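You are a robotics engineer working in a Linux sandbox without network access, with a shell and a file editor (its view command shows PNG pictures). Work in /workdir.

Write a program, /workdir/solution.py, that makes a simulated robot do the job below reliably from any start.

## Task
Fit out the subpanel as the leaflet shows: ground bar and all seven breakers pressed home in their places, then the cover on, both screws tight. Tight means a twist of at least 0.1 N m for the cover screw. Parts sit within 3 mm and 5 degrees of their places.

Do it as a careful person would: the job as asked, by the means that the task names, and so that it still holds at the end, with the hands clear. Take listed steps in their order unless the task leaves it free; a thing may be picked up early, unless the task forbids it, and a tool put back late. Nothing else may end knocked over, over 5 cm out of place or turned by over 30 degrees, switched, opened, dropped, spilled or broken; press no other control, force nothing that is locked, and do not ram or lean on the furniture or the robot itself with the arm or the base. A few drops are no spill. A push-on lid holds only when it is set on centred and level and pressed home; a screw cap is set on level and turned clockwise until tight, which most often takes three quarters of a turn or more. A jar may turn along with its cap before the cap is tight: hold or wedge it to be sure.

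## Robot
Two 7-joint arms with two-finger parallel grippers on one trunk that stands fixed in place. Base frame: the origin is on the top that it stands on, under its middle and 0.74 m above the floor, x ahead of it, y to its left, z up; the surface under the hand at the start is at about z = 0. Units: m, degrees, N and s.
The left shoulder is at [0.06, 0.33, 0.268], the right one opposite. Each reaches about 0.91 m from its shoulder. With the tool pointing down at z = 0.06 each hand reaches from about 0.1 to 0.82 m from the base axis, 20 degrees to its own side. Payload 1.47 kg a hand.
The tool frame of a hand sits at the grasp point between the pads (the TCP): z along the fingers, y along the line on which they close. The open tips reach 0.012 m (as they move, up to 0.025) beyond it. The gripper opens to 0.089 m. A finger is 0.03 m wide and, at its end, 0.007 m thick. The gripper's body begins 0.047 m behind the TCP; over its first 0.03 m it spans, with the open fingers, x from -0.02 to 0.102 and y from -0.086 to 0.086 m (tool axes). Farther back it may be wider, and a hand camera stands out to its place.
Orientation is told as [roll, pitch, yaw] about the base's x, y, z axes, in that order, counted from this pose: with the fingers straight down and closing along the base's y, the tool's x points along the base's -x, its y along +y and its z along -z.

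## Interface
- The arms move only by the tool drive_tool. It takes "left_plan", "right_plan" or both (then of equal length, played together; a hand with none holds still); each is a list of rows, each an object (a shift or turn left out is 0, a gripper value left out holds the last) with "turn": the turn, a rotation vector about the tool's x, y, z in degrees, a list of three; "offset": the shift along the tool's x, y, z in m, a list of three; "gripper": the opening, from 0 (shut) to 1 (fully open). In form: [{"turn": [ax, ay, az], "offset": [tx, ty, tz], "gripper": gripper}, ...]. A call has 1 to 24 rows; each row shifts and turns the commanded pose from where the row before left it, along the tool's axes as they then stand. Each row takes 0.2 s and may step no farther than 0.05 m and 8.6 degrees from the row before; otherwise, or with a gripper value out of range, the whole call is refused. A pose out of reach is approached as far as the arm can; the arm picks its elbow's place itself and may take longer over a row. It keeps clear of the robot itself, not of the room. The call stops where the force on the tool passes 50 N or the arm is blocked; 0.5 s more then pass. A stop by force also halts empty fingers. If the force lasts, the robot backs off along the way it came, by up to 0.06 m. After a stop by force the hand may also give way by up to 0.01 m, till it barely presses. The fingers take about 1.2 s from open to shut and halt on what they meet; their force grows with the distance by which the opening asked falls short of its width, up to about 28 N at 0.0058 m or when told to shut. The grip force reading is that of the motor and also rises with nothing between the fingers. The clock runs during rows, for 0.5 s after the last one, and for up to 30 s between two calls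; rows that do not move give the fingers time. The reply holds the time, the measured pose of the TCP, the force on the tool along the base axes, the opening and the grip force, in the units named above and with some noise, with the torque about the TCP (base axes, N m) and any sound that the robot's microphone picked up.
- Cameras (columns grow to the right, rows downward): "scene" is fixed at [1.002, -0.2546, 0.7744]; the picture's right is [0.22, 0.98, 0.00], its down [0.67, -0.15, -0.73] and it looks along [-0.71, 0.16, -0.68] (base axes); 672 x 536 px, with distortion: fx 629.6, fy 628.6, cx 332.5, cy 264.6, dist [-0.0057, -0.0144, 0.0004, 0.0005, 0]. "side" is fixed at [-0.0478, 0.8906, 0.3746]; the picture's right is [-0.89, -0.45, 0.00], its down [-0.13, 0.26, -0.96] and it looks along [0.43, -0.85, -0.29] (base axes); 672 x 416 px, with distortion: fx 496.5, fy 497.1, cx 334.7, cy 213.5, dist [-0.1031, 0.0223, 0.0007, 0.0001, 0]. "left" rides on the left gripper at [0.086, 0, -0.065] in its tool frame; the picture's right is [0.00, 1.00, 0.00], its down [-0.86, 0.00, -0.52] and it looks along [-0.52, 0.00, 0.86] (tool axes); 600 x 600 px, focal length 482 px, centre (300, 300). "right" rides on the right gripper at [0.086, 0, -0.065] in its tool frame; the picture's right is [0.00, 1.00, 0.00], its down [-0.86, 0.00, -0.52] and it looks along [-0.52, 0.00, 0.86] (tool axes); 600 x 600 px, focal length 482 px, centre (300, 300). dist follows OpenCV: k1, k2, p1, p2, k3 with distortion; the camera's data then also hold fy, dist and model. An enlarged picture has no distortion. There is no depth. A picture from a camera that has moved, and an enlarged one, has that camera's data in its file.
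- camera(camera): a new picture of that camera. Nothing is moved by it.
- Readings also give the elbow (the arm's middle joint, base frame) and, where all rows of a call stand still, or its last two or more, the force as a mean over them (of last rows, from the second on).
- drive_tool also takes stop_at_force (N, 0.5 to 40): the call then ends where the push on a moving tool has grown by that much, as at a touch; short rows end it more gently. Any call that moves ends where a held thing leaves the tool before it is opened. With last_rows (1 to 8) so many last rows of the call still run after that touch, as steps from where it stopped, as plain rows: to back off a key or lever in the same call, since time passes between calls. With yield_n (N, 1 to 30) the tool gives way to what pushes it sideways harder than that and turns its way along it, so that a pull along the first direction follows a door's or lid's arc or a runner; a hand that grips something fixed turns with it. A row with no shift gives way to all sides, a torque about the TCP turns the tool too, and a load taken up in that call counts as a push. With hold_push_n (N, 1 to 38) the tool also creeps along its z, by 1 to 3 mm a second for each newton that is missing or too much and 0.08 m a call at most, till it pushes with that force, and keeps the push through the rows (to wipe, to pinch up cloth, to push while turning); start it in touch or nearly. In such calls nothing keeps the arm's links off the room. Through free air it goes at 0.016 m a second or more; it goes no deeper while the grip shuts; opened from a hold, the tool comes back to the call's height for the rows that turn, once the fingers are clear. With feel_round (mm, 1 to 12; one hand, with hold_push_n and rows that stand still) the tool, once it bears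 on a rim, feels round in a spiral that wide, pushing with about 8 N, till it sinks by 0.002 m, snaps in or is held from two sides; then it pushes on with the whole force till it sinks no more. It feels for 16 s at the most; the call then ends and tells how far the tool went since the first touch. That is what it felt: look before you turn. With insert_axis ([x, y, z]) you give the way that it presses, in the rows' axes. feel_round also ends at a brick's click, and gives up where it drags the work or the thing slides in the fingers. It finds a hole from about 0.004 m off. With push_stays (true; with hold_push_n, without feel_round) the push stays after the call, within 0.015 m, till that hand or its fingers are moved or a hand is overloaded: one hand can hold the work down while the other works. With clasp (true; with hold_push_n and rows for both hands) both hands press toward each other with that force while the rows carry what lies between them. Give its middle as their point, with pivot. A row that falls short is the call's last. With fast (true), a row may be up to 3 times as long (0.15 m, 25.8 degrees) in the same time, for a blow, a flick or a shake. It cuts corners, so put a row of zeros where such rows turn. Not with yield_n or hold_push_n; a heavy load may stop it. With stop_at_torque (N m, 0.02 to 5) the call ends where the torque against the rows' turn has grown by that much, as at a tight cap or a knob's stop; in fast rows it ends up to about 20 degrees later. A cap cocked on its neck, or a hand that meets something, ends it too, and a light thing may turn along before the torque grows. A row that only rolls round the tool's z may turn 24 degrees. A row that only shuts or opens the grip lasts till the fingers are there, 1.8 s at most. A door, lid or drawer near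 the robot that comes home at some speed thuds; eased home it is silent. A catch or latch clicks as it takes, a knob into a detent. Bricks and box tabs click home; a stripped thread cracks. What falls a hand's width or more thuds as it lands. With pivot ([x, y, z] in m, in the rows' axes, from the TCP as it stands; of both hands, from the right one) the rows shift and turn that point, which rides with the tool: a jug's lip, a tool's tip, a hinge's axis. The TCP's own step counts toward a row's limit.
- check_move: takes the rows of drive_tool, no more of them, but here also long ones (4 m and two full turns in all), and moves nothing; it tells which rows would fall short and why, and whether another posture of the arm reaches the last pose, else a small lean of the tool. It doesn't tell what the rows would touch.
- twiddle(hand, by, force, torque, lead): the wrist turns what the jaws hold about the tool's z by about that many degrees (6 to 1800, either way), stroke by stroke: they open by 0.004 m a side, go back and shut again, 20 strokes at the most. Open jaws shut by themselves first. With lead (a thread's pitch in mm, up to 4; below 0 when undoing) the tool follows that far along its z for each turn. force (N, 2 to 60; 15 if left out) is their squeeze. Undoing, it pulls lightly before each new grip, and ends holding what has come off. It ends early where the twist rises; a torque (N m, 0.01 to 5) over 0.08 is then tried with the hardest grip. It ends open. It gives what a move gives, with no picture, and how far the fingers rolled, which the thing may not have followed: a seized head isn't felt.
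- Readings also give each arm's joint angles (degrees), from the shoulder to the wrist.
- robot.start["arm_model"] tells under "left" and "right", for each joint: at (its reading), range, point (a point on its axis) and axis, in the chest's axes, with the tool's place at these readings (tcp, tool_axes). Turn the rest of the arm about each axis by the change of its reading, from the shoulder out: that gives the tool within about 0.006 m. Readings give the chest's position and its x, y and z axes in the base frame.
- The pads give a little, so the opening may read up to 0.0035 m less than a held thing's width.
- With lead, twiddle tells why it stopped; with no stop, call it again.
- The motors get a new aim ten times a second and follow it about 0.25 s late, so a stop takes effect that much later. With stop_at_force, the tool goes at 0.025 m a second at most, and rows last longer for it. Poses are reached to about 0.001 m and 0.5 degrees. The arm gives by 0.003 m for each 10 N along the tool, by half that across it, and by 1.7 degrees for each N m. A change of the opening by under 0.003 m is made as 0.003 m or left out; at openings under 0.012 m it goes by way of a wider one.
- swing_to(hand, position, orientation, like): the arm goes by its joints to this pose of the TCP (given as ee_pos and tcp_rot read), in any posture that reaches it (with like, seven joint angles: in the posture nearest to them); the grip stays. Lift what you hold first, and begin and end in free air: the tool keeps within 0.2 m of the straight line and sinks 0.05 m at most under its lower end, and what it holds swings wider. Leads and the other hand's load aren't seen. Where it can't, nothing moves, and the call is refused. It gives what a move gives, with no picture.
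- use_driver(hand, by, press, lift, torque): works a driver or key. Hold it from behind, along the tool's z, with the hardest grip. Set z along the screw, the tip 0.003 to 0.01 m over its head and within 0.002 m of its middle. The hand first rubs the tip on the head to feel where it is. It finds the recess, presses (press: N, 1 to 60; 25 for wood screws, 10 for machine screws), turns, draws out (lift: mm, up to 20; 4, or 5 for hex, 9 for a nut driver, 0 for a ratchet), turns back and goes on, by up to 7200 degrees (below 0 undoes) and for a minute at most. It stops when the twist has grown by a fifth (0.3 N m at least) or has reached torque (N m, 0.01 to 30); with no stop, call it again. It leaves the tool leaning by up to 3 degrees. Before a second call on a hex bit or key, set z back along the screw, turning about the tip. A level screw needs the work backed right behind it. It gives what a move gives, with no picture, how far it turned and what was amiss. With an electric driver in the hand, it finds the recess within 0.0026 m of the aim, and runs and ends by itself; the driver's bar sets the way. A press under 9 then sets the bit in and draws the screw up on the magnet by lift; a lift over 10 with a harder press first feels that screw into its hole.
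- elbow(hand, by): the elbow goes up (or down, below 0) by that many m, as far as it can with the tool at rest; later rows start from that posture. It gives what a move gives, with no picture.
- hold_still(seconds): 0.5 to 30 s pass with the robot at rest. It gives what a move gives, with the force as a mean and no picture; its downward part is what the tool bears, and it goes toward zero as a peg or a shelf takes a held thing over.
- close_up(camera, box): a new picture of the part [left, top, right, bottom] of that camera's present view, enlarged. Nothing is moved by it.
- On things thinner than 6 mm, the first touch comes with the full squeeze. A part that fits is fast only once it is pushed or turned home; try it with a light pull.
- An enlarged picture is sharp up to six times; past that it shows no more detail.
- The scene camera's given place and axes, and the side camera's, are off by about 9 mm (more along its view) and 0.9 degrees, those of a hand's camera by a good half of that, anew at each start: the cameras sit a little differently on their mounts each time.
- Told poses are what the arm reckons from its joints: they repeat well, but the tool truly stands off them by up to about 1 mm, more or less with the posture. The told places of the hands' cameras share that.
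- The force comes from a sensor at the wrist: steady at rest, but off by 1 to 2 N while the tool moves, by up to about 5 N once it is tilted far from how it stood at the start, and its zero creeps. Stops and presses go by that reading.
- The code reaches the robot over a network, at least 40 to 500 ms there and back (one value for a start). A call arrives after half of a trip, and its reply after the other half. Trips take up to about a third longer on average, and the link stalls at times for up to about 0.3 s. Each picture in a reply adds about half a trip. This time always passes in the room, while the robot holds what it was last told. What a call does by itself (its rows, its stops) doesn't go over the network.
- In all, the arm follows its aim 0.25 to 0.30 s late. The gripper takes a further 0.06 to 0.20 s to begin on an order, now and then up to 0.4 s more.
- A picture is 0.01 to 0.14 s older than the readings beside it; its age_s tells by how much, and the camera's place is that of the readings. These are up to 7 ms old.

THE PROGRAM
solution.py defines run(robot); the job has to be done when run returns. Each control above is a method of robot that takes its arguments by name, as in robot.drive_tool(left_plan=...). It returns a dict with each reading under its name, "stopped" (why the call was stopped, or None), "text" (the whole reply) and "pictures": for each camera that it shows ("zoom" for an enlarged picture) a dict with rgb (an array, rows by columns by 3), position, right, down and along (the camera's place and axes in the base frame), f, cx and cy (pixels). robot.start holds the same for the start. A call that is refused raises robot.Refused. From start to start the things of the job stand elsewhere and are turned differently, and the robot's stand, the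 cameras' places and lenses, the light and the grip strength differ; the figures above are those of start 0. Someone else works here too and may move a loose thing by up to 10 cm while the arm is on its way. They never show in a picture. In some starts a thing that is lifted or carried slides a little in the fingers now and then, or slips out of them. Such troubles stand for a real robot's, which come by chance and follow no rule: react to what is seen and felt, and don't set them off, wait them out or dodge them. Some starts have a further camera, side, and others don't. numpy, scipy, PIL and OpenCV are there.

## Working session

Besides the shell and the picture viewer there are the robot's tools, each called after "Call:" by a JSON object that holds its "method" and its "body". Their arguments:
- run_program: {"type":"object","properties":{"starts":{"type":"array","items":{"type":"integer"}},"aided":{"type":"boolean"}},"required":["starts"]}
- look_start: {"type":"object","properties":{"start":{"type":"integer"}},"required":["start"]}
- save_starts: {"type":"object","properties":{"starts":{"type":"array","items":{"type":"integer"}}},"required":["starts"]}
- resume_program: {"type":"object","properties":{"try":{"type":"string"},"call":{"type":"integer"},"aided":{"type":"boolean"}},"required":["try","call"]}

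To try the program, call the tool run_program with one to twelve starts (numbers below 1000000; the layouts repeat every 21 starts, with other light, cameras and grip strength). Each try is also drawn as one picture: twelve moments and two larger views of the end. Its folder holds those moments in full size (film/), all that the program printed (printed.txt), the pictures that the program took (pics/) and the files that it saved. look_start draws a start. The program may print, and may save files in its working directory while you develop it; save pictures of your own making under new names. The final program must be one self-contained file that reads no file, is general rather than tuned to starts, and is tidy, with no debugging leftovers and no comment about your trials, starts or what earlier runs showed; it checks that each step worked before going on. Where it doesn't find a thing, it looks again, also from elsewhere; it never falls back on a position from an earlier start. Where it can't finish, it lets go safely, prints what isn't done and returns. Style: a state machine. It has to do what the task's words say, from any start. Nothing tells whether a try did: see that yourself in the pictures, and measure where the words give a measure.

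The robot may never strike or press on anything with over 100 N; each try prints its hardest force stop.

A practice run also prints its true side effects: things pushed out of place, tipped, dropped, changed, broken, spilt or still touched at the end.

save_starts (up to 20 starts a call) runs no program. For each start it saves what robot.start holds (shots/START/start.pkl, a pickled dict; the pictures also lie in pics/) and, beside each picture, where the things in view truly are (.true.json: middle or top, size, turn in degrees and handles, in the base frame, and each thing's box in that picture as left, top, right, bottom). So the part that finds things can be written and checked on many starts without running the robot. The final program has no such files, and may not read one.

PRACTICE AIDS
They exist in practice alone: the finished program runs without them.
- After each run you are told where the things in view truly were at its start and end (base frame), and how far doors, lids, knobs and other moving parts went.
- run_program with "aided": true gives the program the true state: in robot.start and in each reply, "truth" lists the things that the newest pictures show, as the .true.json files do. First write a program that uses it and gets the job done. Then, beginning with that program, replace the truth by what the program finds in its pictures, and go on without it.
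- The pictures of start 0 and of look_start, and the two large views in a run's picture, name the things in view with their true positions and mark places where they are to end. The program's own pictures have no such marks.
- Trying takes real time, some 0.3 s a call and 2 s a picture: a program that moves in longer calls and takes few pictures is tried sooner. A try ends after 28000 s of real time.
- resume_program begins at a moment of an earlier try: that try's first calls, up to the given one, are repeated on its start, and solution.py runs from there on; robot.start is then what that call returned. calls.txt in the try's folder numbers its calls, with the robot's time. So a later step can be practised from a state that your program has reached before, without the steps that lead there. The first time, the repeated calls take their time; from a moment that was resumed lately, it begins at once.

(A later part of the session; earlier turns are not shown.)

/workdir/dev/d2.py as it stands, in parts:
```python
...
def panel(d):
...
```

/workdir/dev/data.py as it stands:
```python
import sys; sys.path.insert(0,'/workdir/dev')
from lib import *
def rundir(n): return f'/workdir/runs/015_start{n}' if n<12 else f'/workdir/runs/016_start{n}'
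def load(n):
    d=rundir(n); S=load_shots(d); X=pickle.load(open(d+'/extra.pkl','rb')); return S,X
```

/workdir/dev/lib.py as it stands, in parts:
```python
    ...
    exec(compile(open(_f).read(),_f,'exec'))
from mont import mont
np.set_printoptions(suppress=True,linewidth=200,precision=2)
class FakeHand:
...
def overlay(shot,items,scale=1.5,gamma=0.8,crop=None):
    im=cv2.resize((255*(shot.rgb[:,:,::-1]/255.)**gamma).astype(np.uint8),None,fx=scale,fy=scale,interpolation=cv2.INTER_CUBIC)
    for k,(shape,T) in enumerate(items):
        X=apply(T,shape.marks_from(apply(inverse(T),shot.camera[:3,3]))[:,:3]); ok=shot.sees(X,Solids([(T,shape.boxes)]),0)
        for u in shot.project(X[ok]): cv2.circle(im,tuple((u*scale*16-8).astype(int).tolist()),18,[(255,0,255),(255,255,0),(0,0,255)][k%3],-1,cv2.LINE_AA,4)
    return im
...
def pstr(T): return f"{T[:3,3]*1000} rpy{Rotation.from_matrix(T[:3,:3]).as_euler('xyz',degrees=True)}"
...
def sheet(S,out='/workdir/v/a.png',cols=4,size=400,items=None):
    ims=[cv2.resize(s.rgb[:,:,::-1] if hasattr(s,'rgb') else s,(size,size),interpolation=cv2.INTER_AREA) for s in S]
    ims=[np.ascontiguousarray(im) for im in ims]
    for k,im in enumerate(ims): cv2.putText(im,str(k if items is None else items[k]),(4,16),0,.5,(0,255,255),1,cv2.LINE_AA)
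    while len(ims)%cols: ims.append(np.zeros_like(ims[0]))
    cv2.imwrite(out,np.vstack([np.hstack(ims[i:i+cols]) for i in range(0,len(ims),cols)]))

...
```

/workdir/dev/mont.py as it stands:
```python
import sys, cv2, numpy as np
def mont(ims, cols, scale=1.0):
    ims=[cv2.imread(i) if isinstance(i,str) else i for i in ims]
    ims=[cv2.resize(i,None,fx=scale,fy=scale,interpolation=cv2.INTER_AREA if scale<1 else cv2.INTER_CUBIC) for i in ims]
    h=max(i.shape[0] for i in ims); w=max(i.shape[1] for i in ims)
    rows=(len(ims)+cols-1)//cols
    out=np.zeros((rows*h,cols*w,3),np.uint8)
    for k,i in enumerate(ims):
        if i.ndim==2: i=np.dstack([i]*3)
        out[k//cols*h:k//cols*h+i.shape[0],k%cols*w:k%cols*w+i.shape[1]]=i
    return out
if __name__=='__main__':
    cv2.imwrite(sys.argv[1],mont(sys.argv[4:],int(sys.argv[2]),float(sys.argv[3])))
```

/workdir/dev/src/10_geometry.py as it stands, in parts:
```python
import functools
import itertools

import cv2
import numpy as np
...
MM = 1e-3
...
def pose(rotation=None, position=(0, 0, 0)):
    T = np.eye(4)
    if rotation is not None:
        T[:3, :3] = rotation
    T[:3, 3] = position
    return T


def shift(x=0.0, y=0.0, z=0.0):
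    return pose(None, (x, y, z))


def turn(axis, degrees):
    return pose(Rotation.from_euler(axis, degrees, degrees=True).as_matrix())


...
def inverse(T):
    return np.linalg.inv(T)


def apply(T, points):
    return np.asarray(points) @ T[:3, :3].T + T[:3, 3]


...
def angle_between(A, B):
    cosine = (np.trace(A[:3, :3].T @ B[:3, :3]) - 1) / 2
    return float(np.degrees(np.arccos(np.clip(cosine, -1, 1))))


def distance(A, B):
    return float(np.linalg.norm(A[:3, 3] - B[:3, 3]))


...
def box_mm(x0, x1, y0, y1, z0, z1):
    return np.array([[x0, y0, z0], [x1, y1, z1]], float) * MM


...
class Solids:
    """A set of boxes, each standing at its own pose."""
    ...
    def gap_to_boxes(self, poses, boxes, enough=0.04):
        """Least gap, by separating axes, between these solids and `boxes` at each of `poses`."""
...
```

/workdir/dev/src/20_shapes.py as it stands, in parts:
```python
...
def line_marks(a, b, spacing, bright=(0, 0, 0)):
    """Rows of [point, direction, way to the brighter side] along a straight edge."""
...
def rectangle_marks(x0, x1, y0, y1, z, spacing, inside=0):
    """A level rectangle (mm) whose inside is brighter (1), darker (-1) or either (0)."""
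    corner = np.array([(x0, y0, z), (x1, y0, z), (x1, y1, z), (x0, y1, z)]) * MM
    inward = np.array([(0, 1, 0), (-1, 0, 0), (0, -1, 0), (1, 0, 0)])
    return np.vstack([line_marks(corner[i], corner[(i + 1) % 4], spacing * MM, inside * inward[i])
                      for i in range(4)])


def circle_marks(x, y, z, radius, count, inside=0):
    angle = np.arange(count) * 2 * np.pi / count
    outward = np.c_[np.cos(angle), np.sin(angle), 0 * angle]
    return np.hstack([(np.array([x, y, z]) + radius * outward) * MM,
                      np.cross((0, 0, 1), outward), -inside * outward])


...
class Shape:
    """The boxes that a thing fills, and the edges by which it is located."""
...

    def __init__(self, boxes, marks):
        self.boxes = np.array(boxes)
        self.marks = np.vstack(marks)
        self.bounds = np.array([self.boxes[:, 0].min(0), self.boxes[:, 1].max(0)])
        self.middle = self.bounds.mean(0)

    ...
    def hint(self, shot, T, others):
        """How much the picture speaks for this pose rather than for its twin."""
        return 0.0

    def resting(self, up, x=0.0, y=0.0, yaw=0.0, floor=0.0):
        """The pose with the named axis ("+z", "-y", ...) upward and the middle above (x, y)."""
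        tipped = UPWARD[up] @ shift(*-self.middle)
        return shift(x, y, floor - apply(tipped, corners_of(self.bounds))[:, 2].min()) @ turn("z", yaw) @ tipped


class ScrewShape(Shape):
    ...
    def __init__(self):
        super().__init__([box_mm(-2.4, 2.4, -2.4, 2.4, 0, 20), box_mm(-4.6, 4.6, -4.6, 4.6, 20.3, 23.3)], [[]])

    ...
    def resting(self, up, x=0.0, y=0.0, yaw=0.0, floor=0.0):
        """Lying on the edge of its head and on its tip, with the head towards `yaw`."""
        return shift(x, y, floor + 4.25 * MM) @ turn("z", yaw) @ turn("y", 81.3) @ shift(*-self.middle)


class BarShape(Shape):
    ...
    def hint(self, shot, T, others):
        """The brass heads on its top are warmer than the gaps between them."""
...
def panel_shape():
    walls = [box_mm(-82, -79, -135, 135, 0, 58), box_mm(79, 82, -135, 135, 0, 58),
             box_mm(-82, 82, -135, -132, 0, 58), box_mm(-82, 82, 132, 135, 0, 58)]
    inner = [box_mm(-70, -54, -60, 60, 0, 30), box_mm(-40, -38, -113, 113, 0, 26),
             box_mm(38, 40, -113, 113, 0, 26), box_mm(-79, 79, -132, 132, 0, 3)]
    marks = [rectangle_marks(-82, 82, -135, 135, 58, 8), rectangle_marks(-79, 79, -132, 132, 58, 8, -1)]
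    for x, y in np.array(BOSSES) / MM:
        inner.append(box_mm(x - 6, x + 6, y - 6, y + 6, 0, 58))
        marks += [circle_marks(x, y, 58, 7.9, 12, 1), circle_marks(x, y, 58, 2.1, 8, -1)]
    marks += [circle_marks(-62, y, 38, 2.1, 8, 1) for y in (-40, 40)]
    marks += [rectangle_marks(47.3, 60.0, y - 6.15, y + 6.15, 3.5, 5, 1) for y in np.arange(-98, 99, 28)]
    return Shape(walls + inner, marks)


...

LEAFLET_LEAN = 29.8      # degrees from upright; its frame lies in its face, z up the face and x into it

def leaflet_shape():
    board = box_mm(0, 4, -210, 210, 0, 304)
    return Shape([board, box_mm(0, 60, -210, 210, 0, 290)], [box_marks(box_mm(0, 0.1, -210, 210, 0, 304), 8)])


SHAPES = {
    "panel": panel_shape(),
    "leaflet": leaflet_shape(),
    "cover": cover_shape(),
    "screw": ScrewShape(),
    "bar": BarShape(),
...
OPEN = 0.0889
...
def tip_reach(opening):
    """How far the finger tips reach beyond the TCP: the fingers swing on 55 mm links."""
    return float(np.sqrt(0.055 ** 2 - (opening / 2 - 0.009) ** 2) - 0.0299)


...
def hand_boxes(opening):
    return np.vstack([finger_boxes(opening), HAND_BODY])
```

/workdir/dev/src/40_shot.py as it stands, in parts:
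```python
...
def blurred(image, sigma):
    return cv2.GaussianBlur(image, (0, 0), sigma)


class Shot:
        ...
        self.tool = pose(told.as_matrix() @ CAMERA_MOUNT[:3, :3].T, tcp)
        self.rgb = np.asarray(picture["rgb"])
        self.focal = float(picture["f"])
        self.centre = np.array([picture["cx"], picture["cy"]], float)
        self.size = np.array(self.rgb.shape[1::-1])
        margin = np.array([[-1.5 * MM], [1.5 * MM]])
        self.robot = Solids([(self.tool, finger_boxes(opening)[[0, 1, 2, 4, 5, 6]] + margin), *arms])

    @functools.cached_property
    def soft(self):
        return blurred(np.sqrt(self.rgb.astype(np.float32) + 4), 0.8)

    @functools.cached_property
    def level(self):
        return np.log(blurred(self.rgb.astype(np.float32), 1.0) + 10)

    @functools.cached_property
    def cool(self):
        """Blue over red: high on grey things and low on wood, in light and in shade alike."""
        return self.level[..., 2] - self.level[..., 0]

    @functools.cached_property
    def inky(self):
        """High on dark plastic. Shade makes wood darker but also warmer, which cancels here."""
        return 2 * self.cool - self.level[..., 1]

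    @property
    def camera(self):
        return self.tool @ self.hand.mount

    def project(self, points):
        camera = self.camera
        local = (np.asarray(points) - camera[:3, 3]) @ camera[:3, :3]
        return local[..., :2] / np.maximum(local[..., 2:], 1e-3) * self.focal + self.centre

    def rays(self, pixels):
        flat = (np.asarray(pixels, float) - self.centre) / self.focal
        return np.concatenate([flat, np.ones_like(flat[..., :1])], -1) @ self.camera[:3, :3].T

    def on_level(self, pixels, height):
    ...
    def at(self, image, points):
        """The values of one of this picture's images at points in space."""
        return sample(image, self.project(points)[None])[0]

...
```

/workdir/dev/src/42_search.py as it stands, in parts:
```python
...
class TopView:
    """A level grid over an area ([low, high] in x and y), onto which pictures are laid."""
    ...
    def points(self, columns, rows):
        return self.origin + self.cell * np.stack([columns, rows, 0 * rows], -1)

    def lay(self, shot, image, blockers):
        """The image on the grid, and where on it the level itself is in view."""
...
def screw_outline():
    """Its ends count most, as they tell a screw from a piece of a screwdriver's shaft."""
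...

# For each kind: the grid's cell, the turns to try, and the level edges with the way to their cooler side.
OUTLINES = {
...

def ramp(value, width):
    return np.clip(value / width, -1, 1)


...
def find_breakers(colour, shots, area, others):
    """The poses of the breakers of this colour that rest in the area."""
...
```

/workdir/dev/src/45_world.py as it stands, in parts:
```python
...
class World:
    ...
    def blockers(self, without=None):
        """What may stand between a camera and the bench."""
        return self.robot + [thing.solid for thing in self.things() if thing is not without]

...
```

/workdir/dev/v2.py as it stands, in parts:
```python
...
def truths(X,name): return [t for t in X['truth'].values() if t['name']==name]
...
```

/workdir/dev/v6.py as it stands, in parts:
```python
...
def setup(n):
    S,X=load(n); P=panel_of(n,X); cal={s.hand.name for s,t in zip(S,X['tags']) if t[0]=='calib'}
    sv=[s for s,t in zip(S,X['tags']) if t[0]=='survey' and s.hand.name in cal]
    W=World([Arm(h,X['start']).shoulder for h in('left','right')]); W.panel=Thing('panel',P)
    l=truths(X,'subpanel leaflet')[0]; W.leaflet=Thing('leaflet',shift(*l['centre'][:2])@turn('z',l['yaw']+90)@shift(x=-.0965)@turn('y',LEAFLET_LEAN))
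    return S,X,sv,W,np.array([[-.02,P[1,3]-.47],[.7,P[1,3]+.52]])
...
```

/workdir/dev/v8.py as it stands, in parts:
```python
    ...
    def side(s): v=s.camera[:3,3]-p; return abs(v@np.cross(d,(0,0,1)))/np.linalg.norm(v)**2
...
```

```bash
cd /workdir && python - <<'E'
p='dev/src/42_search.py'; s=open(p).read()
a=s.index('# For each kind'); b=s.index('def ramp')
s=s[:a]+'''class Outline(NamedTuple):
    """How a kind of thing is told from above."""
    marks: np.ndarray       # its level edges, with the way to the side where `feature` is higher
    cell: float
    yaws: range
    least: float            # the score from which a match counts
    lies: tuple = ()        # (axis upward, added yaw) of the poses that are then fitted and compared
    feature: str = "cool"


OUTLINES = {
    "panel": Outline(rectangle_marks(-82, 82, -135, 135, 58, 10, 1), 5 * MM, range(0, 180, 3), 0.45,
                     (("+z", 0), ("+z", 180))),
    "cover": Outline(np.vstack([rectangle_marks(-86, 86, -139, 139, 2, 10, 1),
                                rectangle_marks(-21.7, 21.7, -112.5, 112.5, 2, 10, -1)]), 5 * MM, range(0, 180, 3), 0.45,
                     (("+z", 0), ("+z", 180))),
    "bar": Outline(rectangle_marks(-7, 7, -55, 55, 13, 4, 1), 2.5 * MM, range(0, 180, 4), 0.65, (("+z", 0), ("+x", 0))),
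    "screw": Outline(screw_outline(), 1.2 * MM, range(0, 360, 10), 0.6),
    "leaflet": Outline(line_marks((0, -0.21, 0), (0, 0.21, 0), 8 * MM, (1, 0, 0)), 5 * MM, range(-30, 31), 0.75),
    "block": Outline(np.vstack([rectangle_marks(-45, 45, -16, 16, 14, 5, 1), circle_marks(-22, 0, 14, 3.5, 12, -1),
                                circle_marks(22, 0, 14, 3.5, 12, -1)]), 2 * MM, range(0, 180, 5), 0.55, (), "bright"),
}


def match_outline(outline, shots, area, blockers, count):
    """The best places, as (score, x, y, yaw), where the pictures show this outline."""
    marks, cell = outline.marks, outline.cell
    reach = int(np.linalg.norm(marks[:, :2], axis=1).max() / cell) + 2
    view = TopView(area + [[-reach * cell], [reach * cell]], marks[0, 2], cell)
    total, views = 0, 0
    for shot in shots:
        laid, seen = view.lay(shot, getattr(shot, outline.feature), blockers)
        slope = np.dstack(np.gradient(blurred(laid, 0.7))[::-1])
        total += seen[..., None] * slope / np.sqrt((slope ** 2).sum(-1, keepdims=True) + 0.03 ** 2)
        views += seen[..., None]
    field = (total / np.maximum(views, 1)).astype(np.float32)
    best, best_yaw = -1.0, 0
    for yaw in outline.yaws:
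        spin = turn("z", yaw)[:2, :2].T
        columns, rows = np.round(marks[:, :2] @ spin / cell).astype(int).T + reach
        kernel = np.zeros((2 * reach + 1, 2 * reach + 1, 2), np.float32)
        np.add.at(kernel, (rows, columns), marks[:, 6:8] @ spin / len(marks))
        score = cv2.matchTemplate(field, kernel, cv2.TM_CCORR)
        best, best_yaw = np.maximum(score, best), np.where(score > best, yaw, best_yaw)
    found = []
    while len(found) < count and best.max() > outline.least:
        row, column = np.unravel_index(best.argmax(), best.shape)
        x, y, _ = view.points(column + reach, row + reach)
        found.append((float(best[row, column]), x, y, float(best_yaw[row, column])))
        cv2.circle(best, (int(column), int(row)), reach, -1.0, -1)
    return found


'''+s[b:]
open(p,'w').write(s)
p='dev/src/10_geometry.py'; s=open(p).read()
s=s.replace("import itertools\n","import itertools\nfrom typing import NamedTuple\n"); open(p,'w').write(s)
p='dev/src/40_shot.py'; s=open(p).read()
s=s.replace('''    @functools.cached_property
    def cool''','''    @property
    def bright(self):
        return self.level[..., 1].copy()

    @functools.cached_property
    def cool''').replace("2 * self.cool - self.level[..., 1]","2 * self.cool - self.bright"); open(p,'w').write(s)
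E
cat > dev/v11.py <<'E'
from v6 import *
line=''
for n in range(21):
    S,X,sv,W,area=setup(n); tr=np.array([t['centre'][:2] for t in truths(X,'screw block')]); m=lambda s,x,y,w: f"{s:.2f}"+(lambda d: f'[{d:.0f},{w:.0f}]' if d<30 else '')(np.linalg.norm(tr-(x,y),axis=1).min()*1000)
    line+=f'{n}: '+' '.join(m(*f) for f in match_outline(OUTLINES['block']._replace(least=.2),sv,area,Solids(W.blockers()),2))+' | '
print(line)
S,X,sv,W,area=setup(1); print([t['centre'] for t in truths(X,'steel cover')+truths(X,'cover screw')],[pstr(inverse(CAMERA_MOUNT)@h.mount) for h in {s.hand for s in S}])
t=truths(X,'steel cover')[0]; sh=SHAPES['cover']; T=sh.resting('+z',*t['centre'][:2],t['yaw']+90)
sheet([overlay(s,[(sh,T),(SHAPES['panel'],W.panel.T)]) for s in S[:4]+S[8:12]],cols=4,size=450)
E
cd dev && python v11.py; cat ../runs/015_start1/printed.txt
```

```text
0: 0.60[0,90] 0.54 | 1: 0.91[0,90] 0.59 | 2: 0.87[0,90] 0.60 | 3: 0.87[0,90] 0.52 | 4: 0.90[0,90] 0.63 | 5: 0.87[0,90] 0.64 | 6: 0.91[0,90] 0.62 | 7: 0.91[0,90] 0.59 | 8: 0.90[0,90] 0.62 | 9: 0.90[0,90] 0.59 | 10: 0.91[0,90] 0.59 | 11: 0.91[0,90] 0.55 | 12: 0.58[0,90] 0.53 | 13: 0.91[0,90] 0.60 | 14: 0.91[0,90] 0.55 | 15: 0.91[2,90] 0.62 | 16: 0.87[2,90] 0.60 | 17: 0.89[0,90] 0.60 | 18: 0.92[0,90] 0.64 | 19: 0.90[0,90] 0.60 | 20: 0.91[0,90] 0.60 | 
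[[0.327, -0.083, 0.011], [0.288, 0.419, 0.004], [0.304, 0.057, 0.004]] ['[0. 0. 0.] rpy[-0.  0.  0.]', '[-0.23  3.34  6.38] rpy[0.11 0.38 0.06]']
swing left [-25. -12. -24. -16. -20.  -3. -53.] off [-49.  23.   0.  -0.  45.  -0. -44.]
[345. 240.   0.] rpy[0. 0. 0.]
survey t 29.8
right 5 [344.64 240.4   -0.13] rpy[-0.01 -0.03  0.34] 0.98 [-2.82 -3.3  -0.33] rpy[ 0.04 -0.08 -0.11]
left 5 [345.07 240.64  -0.04] rpy[ 0.   -0.02 -0.01] 0.91 [-0.23  3.34  6.38] rpy[0.11 0.38 0.06]
t 106.8 cpu 2.437644629
```

View /workdir/v/a.png

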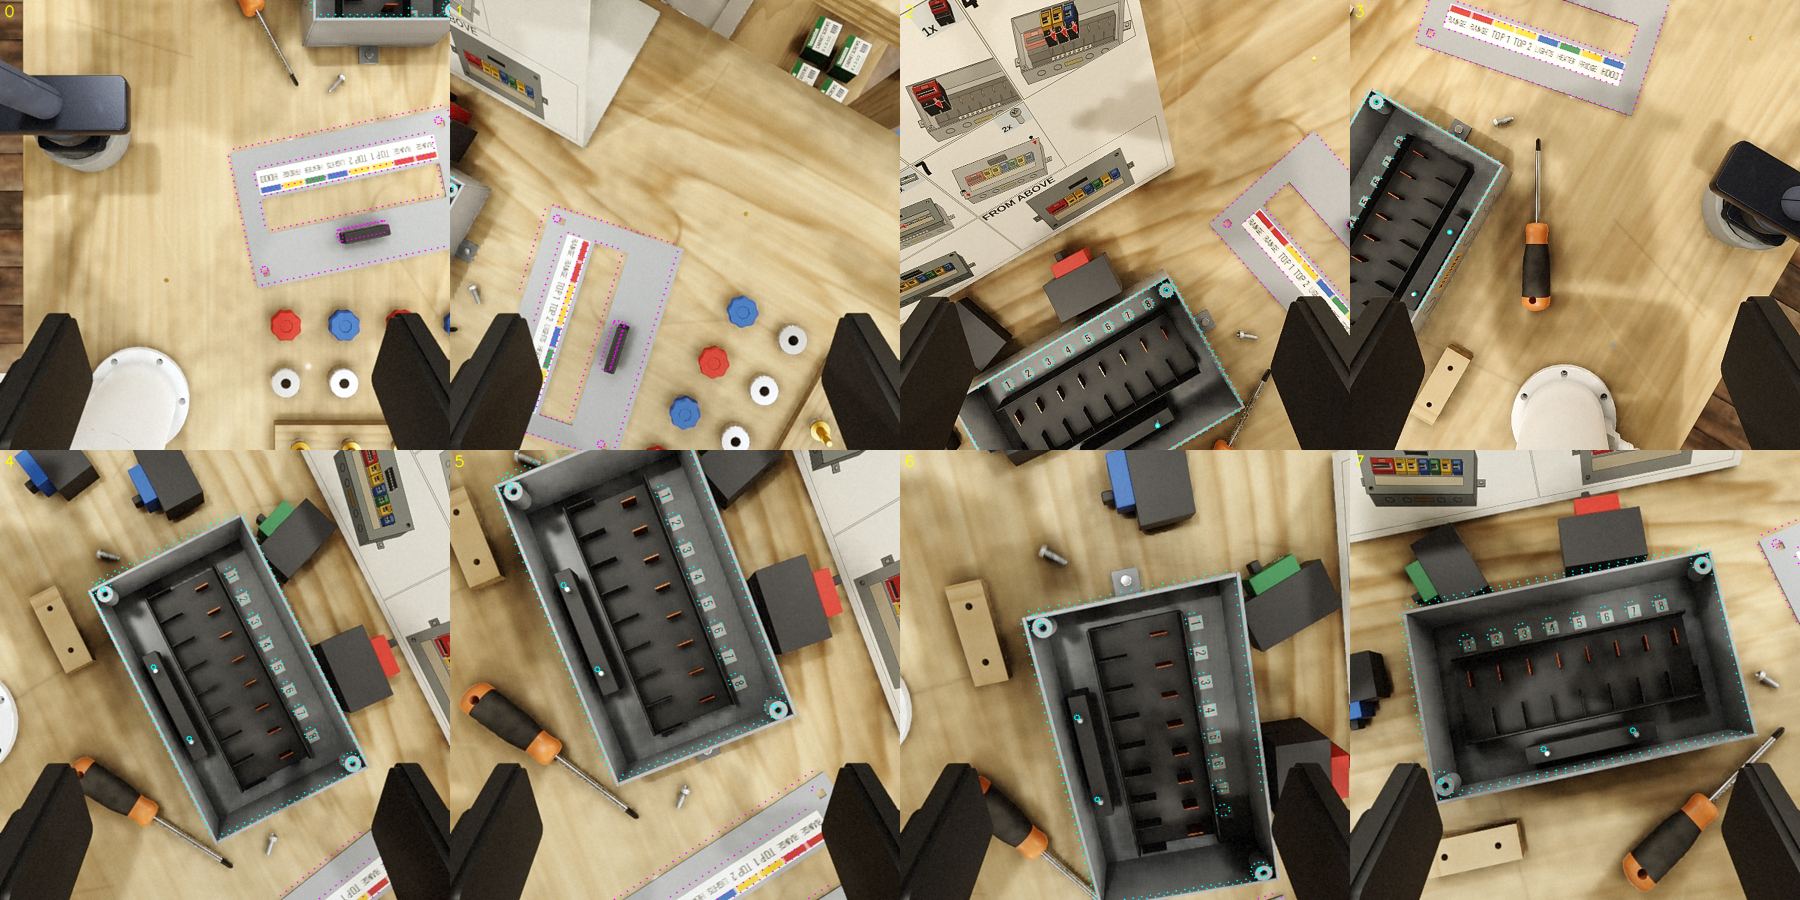

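```bash
cd /workdir && python - <<'E'
p='dev/src/20_shapes.py'; s=open(p).read()
a=s.index('LEAFLET_LEAN'); b=s.index('SHAPES = {')
s=s[:a]+'''class LeafletShape(Shape):
    """A leaning board on a foot. Its frame lies in its lower edge, z up the face and x into it."""

    def __init__(self):
        super().__init__([box_mm(0, 4, -210, 210, 0, 304), box_mm(0, 60, -210, 210, 0, 290)])

    def resting(self, up, x=0.0, y=0.0, yaw=0.0):
        return shift(x, y) @ turn("z", yaw) @ turn("y", 29.8)


'''+s[b:]
s=s.replace('"leaflet": leaflet_shape(),','"leaflet": LeafletShape(),\n    "block": Shape([box_mm(-45, 45, -16, 16, 0, 14)]),')
s=s.replace("def __init__(self, boxes, marks):","def __init__(self, boxes, marks=([],)):").replace(", 20.3, 23.3)], [[]])",", 20.3, 23.3)])")
s=s.replace(", floor=0.0):","):").replace("floor - apply(tipped","-apply(tipped").replace("floor + 4.25 * MM","4.25 * MM")
s=s.replace('''box_mm(-79, 79, -132, 132, 0, 3)]''','''box_mm(-79, 79, -132, 132, 0, 3),
             box_mm(-11, 11, -158, 158, 0, 6)]''')
open(p,'w').write(s)
p='dev/lib.py'; s=open(p).read(); s=s.replace("from mont import mont","from mont import mont\nLEAFLET_LEAN=29.8"); open(p,'w').write(s)
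E
cat >> dev/src/42_search.py <<'E'


def search(kind, shots, area, others, count=1):
    """The things of this kind that the pictures show in the area, the clearest first."""
    shape, outline = SHAPES[kind], OUTLINES.get(kind)
    if outline is None:
        poses = find_breakers(kind, shots, area, others)
    else:
        poses = []
        for _, x, y, yaw in match_outline(outline, shots, area, Solids(others), count + 2 * bool(outline.lies)):
            fits = [fit(shape, shape.resting(up, x, y, yaw + more), shots, others=others) for up, more in outline.lies]
            T, share = max(fits, key=lambda result: result[1], default=(shape.resting("+z", x, y, yaw), 1.0))
            if share > outline.least:
                poses.append(T)
    things = [Thing(kind, T) for T in poses[:count]]
    for thing in things:
        thing.settle(shots, others)
    return things


def clutter_near(place, shot, known):
    """Boxes round whatever the picture shows near this place that is neither bench nor a known thing."""
    view = TopView(place[:2] + [[-0.11], [0.11]], 1 * MM, 2 * MM)
    laid, seen = view.lay(shot, np.dstack([shot.inky, shot.level[..., 0] - shot.bright, shot.bright]), Solids(known))
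    seen = cv2.erode(np.uint8(seen), np.ones((5, 5)))
    if not seen.any():
        return []
    inky, redness, bright = np.moveaxis(laid - np.median(laid[seen > 0], axis=0), -1, 0)
    foreign = seen * np.uint8((inky > 0.6) | ((redness > 0.35) & (bright > -0.8)))
    _, labels, stats, _ = cv2.connectedComponentsWithStats(foreign)
    foreign *= stats[labels, 4] > 18
    thick = cv2.morphologyEx(foreign, cv2.MORPH_OPEN, np.ones((7, 7)))
    boxes = []
    for mask, height in ((foreign - thick, 0.013), (thick, 0.033)):
        for row, cells in enumerate(np.maximum(mask[0::2], mask[1::2])):
            for first, last in np.flatnonzero(np.diff(np.r_[0, cells, 0])).reshape(-1, 2):
                corners = view.points(np.array([first, last]) - 0.5, 2 * row + np.array([-0.5, 1.5]))
                boxes.append(np.c_[corners[:, :2], (0, height)])
    return boxes
E
cat > dev/src/41_thing.py <<'E'
class Thing:
    """Something on the bench or in a hand, at pose T."""

    def __init__(self, kind, T):
        self.kind, self.shape, self.T = kind, SHAPES[kind], T
        self.trust = 0.0        # how much the pictures so far speak for its way round

    @property
    def middle(self):
        return apply(self.T, self.shape.middle)

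    @property
    def solid(self):
        return self.T, self.shape.boxes

    def settle(self, shots, others):
        """Weigh what these pictures say of its way round. Gives the turn that this made, if any."""
        trust = self.trust + sum(self.shape.hint(shot, self.T, others) for shot in shots)
        self.trust = min(abs(trust), 1.0)
        change = self.shape.twin if trust < 0 else np.eye(4)
        self.T = self.T @ change
        return change


E
cat > dev/src/45_world.py <<'E'


# ------------------------------------------------------------------------------------------------
# What is known of the bench
# ------------------------------------------------------------------------------------------------

def column(radius, low, high):
    """Three boxes that enclose an upright cylinder (mm)."""
    return np.array([box_mm(-a * radius, a * radius, -b * radius, b * radius, low, high)
                     for a, b in ((1, 0.5), (0.5, 1), (0.87, 0.87))])


def slab(height):
    return np.eye(4), [box_mm(-400, 1100, -1400, 1400, -100, height / MM)]


TRUNK = [(np.eye(4), np.vstack([column(50, 0, 75), [box_mm(-110, 85, -30, 30, 70, 125)]])),
         (shift(z=0.1) @ turn("y", -12), column(26, 0, 900))]
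ARM_BASE = np.vstack([column(64, 0, 15), column(52, 0, 190), column(80, 190, 340),
                      [box_mm(-105, 0, -35, 35, 0, 75)]])


class World:
    def __init__(self, shoulders):
        self.robot = TRUNK + [(shift(*shoulder[:2]), ARM_BASE) for shoulder in shoulders]
        self.panel = self.leaflet = None
        self.fitted = []
        self.loose = []

    def things(self):
        return [thing for thing in (self.panel, self.leaflet) if thing] + self.fitted + self.loose

    def blockers(self, without=None):
        """What may stand between a camera and the bench."""
        return self.robot + [thing.solid for thing in self.things() if thing is not without]

    def keep_out(self):
        """Space that belongs to the neighbouring work, or that has not been looked at yet."""
        if self.leaflet is None:
            return [box_mm(0, 1100, -1400, 1400, 0, 150), box_mm(470, 1100, -1400, 1400, 0, 270)]
        y = self.panel.middle[1] / MM
        return [box_mm(730, 1100, -1400, y + 280, 0, 250), box_mm(130, 730, -1400, y - 530, 0, 150),
                box_mm(500, 730, -1400, y - 480, 0, 270)]

    def obstacles(self, without=None):
        return [(np.eye(4), self.keep_out())] + self.blockers(without)

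    def on_the_way(self):
        """The obstacles for a hand that is under way: small things may lie anywhere on the bench."""
        return self.obstacles() + [slab(0.04)]
E
cat > dev/src/48_grasps.py <<'E'


# ------------------------------------------------------------------------------------------------
# The ways to hold each part
# ------------------------------------------------------------------------------------------------

class Grasp(NamedTuple):
    G: np.ndarray           # the tool's pose in the thing's frame
    width: float
    cost: float = 0.0
    play: float = 0.014     # by how much the fingers open beyond the width

    @property
    def opening(self):
        return min(self.width + self.play, OPEN)


def pinches(closing, width, centre, approaches, depths, cost=0.0, aside=0.0):
    """Grasps across an axis, in mm and degrees, with the camera on either side.

    The fingers come from each of the `approaches`, turned about the closing axis from the next
    axis, and end `depths` past the centre and `aside` from it. A shallower hold costs more.
    """
    y, first = np.eye(3)["xyz".index(closing)], np.eye(3)["zxy".index(closing)]
    grasps = []
    for angle, depth in itertools.product(approaches, depths):
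        z = turn(closing, angle)[:3, :3] @ first
        x = np.cross(y, z)
        G = pose(np.array([x, y, z]).T, (np.array(centre) + depth * z + aside * x) * MM - tip_reach(width * MM) * z)
        grasps += [Grasp(G @ turn("z", way), width * MM, cost + 0.3 * depths.index(depth)) for way in (0, 180)]
    return grasps


def breaker_grasps(shape):
    """Final: by the ends of the cap, tips on the shoulders and clear of the slot before."""
    thickness = np.ptp(shape.bounds[:, 1]) / MM
    final = pinches("x", 40, (0, -3.5, 45.2), [180], [0])
    sideways = [angle + lean for angle in (90, 270) for lean in (0, -15, 15, -30, 30, -45, 45)]
    upright = [angle + lean for angle in (0, 180) for lean in (0, -15, 15, -30, 30)]
    others = (pinches("x", 74, (0, 0, 23), [0, 180] + sideways, [2, -3, -thickness / 4 - 2])
              + pinches("y", thickness, (0, 0, 23), range(0, 360, 30), [0, -10])
              + pinches("z", 59.8, (14, 0, 29.9), [0, 180], [2, -3], 1.0)
              + [grasp for x in (-37, 37) for grasp in pinches("z", 45, (x, 0, 22.5), upright, [2, -3], 2.0)])
    return final, others


def bar_grasps():
    """Final: from above by its upper half, which leaves room beside the panel's wall."""
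    final = [grasp for y in (0, -18, 18) for grasp in pinches("x", 12, (0, y, 8), [180], [0], abs(y) / 30)]
    others = pinches("x", 12, (0, 0, 8), [90, 270], [-28], 1.0) + pinches("z", 16, (0, 0, 8), [0, 180], [-28], 1.0)
    for y in (0, -20, 20, -38, 38):
        others += pinches("x", 12, (0, y, 8), [0, 180], [6], abs(y) / 25)
        others += pinches("z", 16, (0, y, 8), [90, 270], [4.3], abs(y) / 25)
        others += pinches("z", 16, (0, y, 8), [70, 110, 250, 290], [-1], 1 + abs(y) / 25)
    return final, others


def screw_grasps():
    """It is picked by the head with the shank standing out, taken by the shank, then by the head from behind."""
    final = pinches("x", 10.5, (0, 0, 19.5), [180], [0], 0) + pinches("y", 10.5, (0, 0, 19.5), [90], [0], 0)
    others = pinches("y", 5.2, (0, 0, 10), [270], [0])
    for lean in (0, 10, 20, 30):
        others += pinches("y", 10.5, (0, 0, 22), [8.7 - lean], [4.5, 3.6, 2.7], lean / 20, -10.5)
    return final, others


class Holds:
    """A part's grasps: the `final` ones in which it can be fitted, and the `others`."""

    def __init__(self, shape, final, others=()):
        self.shape, self.final, self.others = shape, final, list(others)

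    def is_final(self, grasp):
        return any(distance(grasp.G, final.G) < 3.5 * MM and angle_between(grasp.G, final.G) < 7 for final in self.final)

    @staticmethod
    def beside(held, grasps, gap=3 * MM):
        """Those grasps that the other hand can take while one holds, and that let that one draw back."""
        back = np.array([shift(z=-z) for z in (0, 0.012, 0.025, 0.045)])
        staying = Solids([(held.G, hand_boxes(held.width))])
        leaving = Solids([(held.G @ step, hand_boxes(held.opening)) for step in back])
        return [grasp for grasp in grasps
                if staying.gap_to_boxes(grasp.G @ back, hand_boxes(grasp.opening), 2 * gap).min() > gap
                and leaving.gap_to_boxes(grasp.G[None], hand_boxes(grasp.width), 2 * gap).min() > gap]

    @functools.cached_property
    def vices(self):
        """The grasps from which the other hand can take a final one."""
        return [grasp for grasp in self.others if self.beside(grasp, self.final)]


HOLDS = {colour: Holds(SHAPES[colour], *breaker_grasps(SHAPES[colour])) for colour in ("red", "yellow", "blue", "green")}
HOLDS["bar"] = Holds(SHAPES["bar"], *bar_grasps())
HOLDS["screw"] = Holds(SHAPES["screw"], *screw_grasps())
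HOLDS["cover"] = Holds(SHAPES["cover"], pinches("x", 13.5, (45, 0, 4), [180], [0]))
E
cat > dev/g1.py <<'E'
from data import *
import time
for k in('red','yellow','bar','screw','cover'):
    H=HOLDS[k]; t=time.process_time(); print(k,len(H.final),len(H.others),len(H.vices),round(time.process_time()-t,2))
    d=lambda g:f"w{g.width*1000:.0f} z{g.G[:3,2].round(1)} y{g.G[:3,1].round(0)} tip{(apply(g.G,(0,0,tip_reach(g.width)))*1000).round()}"
    print('  final',[d(g) for g in H.final[::2]])
    if k in('screw',):
        for g in H.others: print('   ',d(g),len(H.beside(g,H.final)),len(H.beside(g,H.vices)))
    else:
        import collections; print('  ',collections.Counter((round(g.width*1000),len(H.beside(g,H.final))>0,len(H.beside(g,H.vices))>0) for g in H.others))
E
cd dev && python g1.py
```

```text
red 2 232 51 0.25
  final ['w40 z[ 0. -1.  0.] y[1. 0. 0.] tip[ 0. -3. 45.]']
   Counter({(74, False, True): 67, (45, False, True): 60, (53, False, True): 34, (74, True, True): 29, (53, True, True): 14, (45, False, False): 12, (60, False, True): 8, (45, True, True): 8})
yellow 2 232 53 0.25
  final ['w40 z[ 0. -1.  0.] y[1. 0. 0.] tip[ 0. -3. 45.]']
   Counter({(74, False, True): 67, (45, False, True): 56, (25, False, True): 32, (74, True, True): 29, (25, True, True): 16, (45, False, False): 16, (60, False, True): 8, (45, True, True): 8})
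bar 6 88 32 0.18
  final ['w12 z[ 0. -1.  0.] y[1. 0. 0.] tip[0. 0. 8.]', 'w12 z[ 0. -1.  0.] y[1. 0. 0.] tip[  0. -18.   8.]', 'w12 z[ 0. -1.  0.] y[1. 0. 0.] tip[ 0. 18.  8.]']
   Counter({(16, False, True): 42, (16, True, True): 22, (12, False, True): 14, (12, True, True): 10})
screw 4 26 0 0.04
  final ['w10 z[ 0. -1.  0.] y[1. 0. 0.] tip[ 0.  0. 20.]', 'w10 z[1. 0. 0.] y[0. 1. 0.] tip[ 0.  0. 20.]']
    w5 z[-1.  0. -0.] y[0. 1. 0.] tip[ 0.  0. 10.] 0 0
    w5 z[-1.  0. -0.] y[ 0. -1. -0.] tip[ 0.  0. 10.] 0 0
    w10 z[0.2 0.  1. ] y[0. 1. 0.] tip[-10.   0.  28.] 0 0
    w10 z[0.2 0.  1. ] y[-0. -1.  0.] tip[-10.   0.  28.] 0 0
    w10 z[0.2 0.  1. ] y[0. 1. 0.] tip[-10.   0.  27.] 0 0
    w10 z[0.2 0.  1. ] y[-0. -1.  0.] tip[-10.   0.  27.] 0 0
    w10 z[0.2 0.  1. ] y[0. 1. 0.] tip[-10.   0.  26.] 0 0
    w10 z[0.2 0.  1. ] y[-0. -1.  0.] tip[-10.   0.  26.] 0 0
    w10 z[-0.  0.  1.] y[0. 1. 0.] tip[-11.   0.  26.] 0 0
    w10 z[-0.  0.  1.] y[-0. -1. -0.] tip[-11.   0.  26.] 0 0
    w10 z[-0.  0.  1.] y[0. 1. 0.] tip[-11.   0.  25.] 0 0
    w10 z[-0.  0.  1.] y[-0. -1. -0.] tip[-11.   0.  25.] 0 0
    w10 z[-0.  0.  1.] y[0. 1. 0.] tip[-11.   0.  24.] 0 0
    w10 z[-0.  0.  1.] y[-0. -1. -0.] tip[-11.   0.  24.] 0 0
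    w10 z[-0.2  0.   1. ] y[0. 1. 0.] tip[-11.   0.  24.] 0 0
    w10 z[-0.2  0.   1. ] y[-0. -1. -0.] tip[-11.   0.  24.] 0 0
    w10 z[-0.2  0.   1. ] y[0. 1. 0.] tip[-11.   0.  23.] 0 0
    w10 z[-0.2  0.   1. ] y[-0. -1. -0.] tip[-11.   0.  23.] 0 0
    w10 z[-0.2  0.   1. ] y[0. 1. 0.] tip[-11.   0.  23.] 0 0
    w10 z[-0.2  0.   1. ] y[-0. -1. -0.] tip[-11.   0.  23.] 0 0
    w10 z[-0.4  0.   0.9] y[0. 1. 0.] tip[-11.   0.  22.] 0 0
    w10 z[-0.4  0.   0.9] y[-0. -1. -0.] tip[-11.   0.  22.] 0 0
    w10 z[-0.4  0.   0.9] y[0. 1. 0.] tip[-11.   0.  22.] 0 0
    w10 z[-0.4  0.   0.9] y[-0. -1. -0.] tip[-11.   0.  22.] 0 0
    w10 z[-0.4  0.   0.9] y[0. 1. 0.] tip[-11.   0.  21.] 0 0
    w10 z[-0.4  0.   0.9] y[-0. -1. -0.] tip[-11.   0.  21.] 0 0
cover 2 0 0 0.0
  final ['w14 z[ 0. -1.  0.] y[1. 0. 0.] tip[45.  0.  4.]']
   Counter()
```

```bash
cd /workdir && python - <<'E'
p='dev/src/48_grasps.py'; s=open(p).read()
s=s.replace('''    The fingers come from each of the `approaches`, turned about the closing axis from the next
    axis, and end `depths` past the centre and `aside` from it. A shallower hold costs more.
    """
    y, first = np.eye(3)["xyz".index(closing)], np.eye(3)["zxy".index(closing)]
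''','''    The `approaches` are turns about that axis, counted from straight down (from y, if it is z).
    The tips end `depths` past the centre and `aside` from it. A shallower hold costs more.
    """
    y, first = np.eye(3)["xyz".index(closing)], np.array((0, 1, 0) if closing == "z" else (0, 0, -1))
''')
s=s.replace('(0, -3.5, 45.2), [180]','(0, -3.5, 45.2), [0]').replace('(0, y, 8), [180]','(0, y, 8), [0]').replace('(45, 0, 4), [180]','(45, 0, 4), [0]')
s=s.replace('[-28], 1.0','[-33], 1.0')
s=s.replace('''final = pinches("x", 10.5, (0, 0, 19.5), [180], [0], 0) + pinches("y", 10.5, (0, 0, 19.5), [90], [0], 0)''','''final = [grasp for axis in "xy" for grasp in pinches(axis, 10.5, (0, 0, 19.5), [0], [0])]''')
s=s.replace('(0, 0, 10), [270]','(0, 0, 10), [180]').replace('[8.7 - lean]','[-81.3 - lean]')
open(p,'w').write(s)
E
cd dev && python g1.py | cut -c1-200 | awk 'NR<14 || NR%2'
```

```text
red 2 232 85 0.24
  final ['w40 z[ 0.  0. -1.] y[1. 0. 0.] tip[ 0. -4. 45.]']
   Counter({(45, False, True): 80, (74, True, True): 57, (74, False, True): 39, (53, True, True): 28, (53, False, True): 20, (60, False, True): 8})
yellow 2 232 85 0.24
  final ['w40 z[ 0.  0. -1.] y[1. 0. 0.] tip[ 0. -4. 45.]']
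   Counter({(45, False, True): 80, (74, True, True): 43, (74, False, True): 39, (25, True, True): 28, (25, False, True): 20, (74, True, False): 14, (60, False, True): 8})
bar 6 88 40 0.17
  final ['w12 z[ 0.  0. -1.] y[1. 0. 0.] tip[0. 0. 8.]', 'w12 z[ 0.  0. -1.] y[1. 0. 0.] tip[  0. -18.   8.]', 'w12 z[ 0.  0. -1.] y[1. 0. 0.] tip[ 0. 18.  8.]']
   Counter({(16, False, True): 36, (16, True, True): 28, (12, True, True): 12, (12, False, True): 12})
screw 4 26 2 0.04
  final ['w10 z[ 0.  0. -1.] y[1. 0. 0.] tip[ 0.  0. 20.]', 'w10 z[ 0.  0. -1.] y[0. 1. 0.] tip[ 0.  0. 20.]']
    w5 z[-0.  0.  1.] y[0. 1. 0.] tip[ 0.  0. 10.] 4 0
    w5 z[-0.  0.  1.] y[-0. -1. -0.] tip[ 0.  0. 10.] 4 0
    w10 z[ 1.   0.  -0.2] y[ 0. -1.  0.] tip[ 6.  0. 32.] 0 2
    w10 z[ 1.   0.  -0.2] y[ 0. -1.  0.] tip[ 5.  0. 32.] 0 2
    w10 z[ 1.   0.  -0.2] y[ 0. -1.  0.] tip[ 4.  0. 32.] 0 2
    w10 z[1. 0. 0.] y[-0. -1.  0.] tip[ 4.  0. 33.] 0 2
    w10 z[1. 0. 0.] y[-0. -1.  0.] tip[ 3.  0. 33.] 0 2
    w10 z[1. 0. 0.] y[-0. -1.  0.] tip[ 2.  0. 33.] 0 2
    w10 z[1.  0.  0.2] y[-0. -1.  0.] tip[ 2.  0. 33.] 0 2
    w10 z[1.  0.  0.2] y[-0. -1.  0.] tip[ 1.  0. 33.] 0 2
    w10 z[1.  0.  0.2] y[-0. -1.  0.] tip[ 1.  0. 33.] 0 2
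    w10 z[0.9 0.  0.4] y[-0. -1.  0.] tip[ 0.  0. 33.] 0 0
    w10 z[0.9 0.  0.4] y[-0. -1.  0.] tip[-0.  0. 33.] 0 0
    w10 z[0.9 0.  0.4] y[-0. -1.  0.] tip[-1.  0. 33.] 0 0
  final ['w14 z[ 0.  0. -1.] y[1. 0. 0.] tip[45.  0.  4.]']
```

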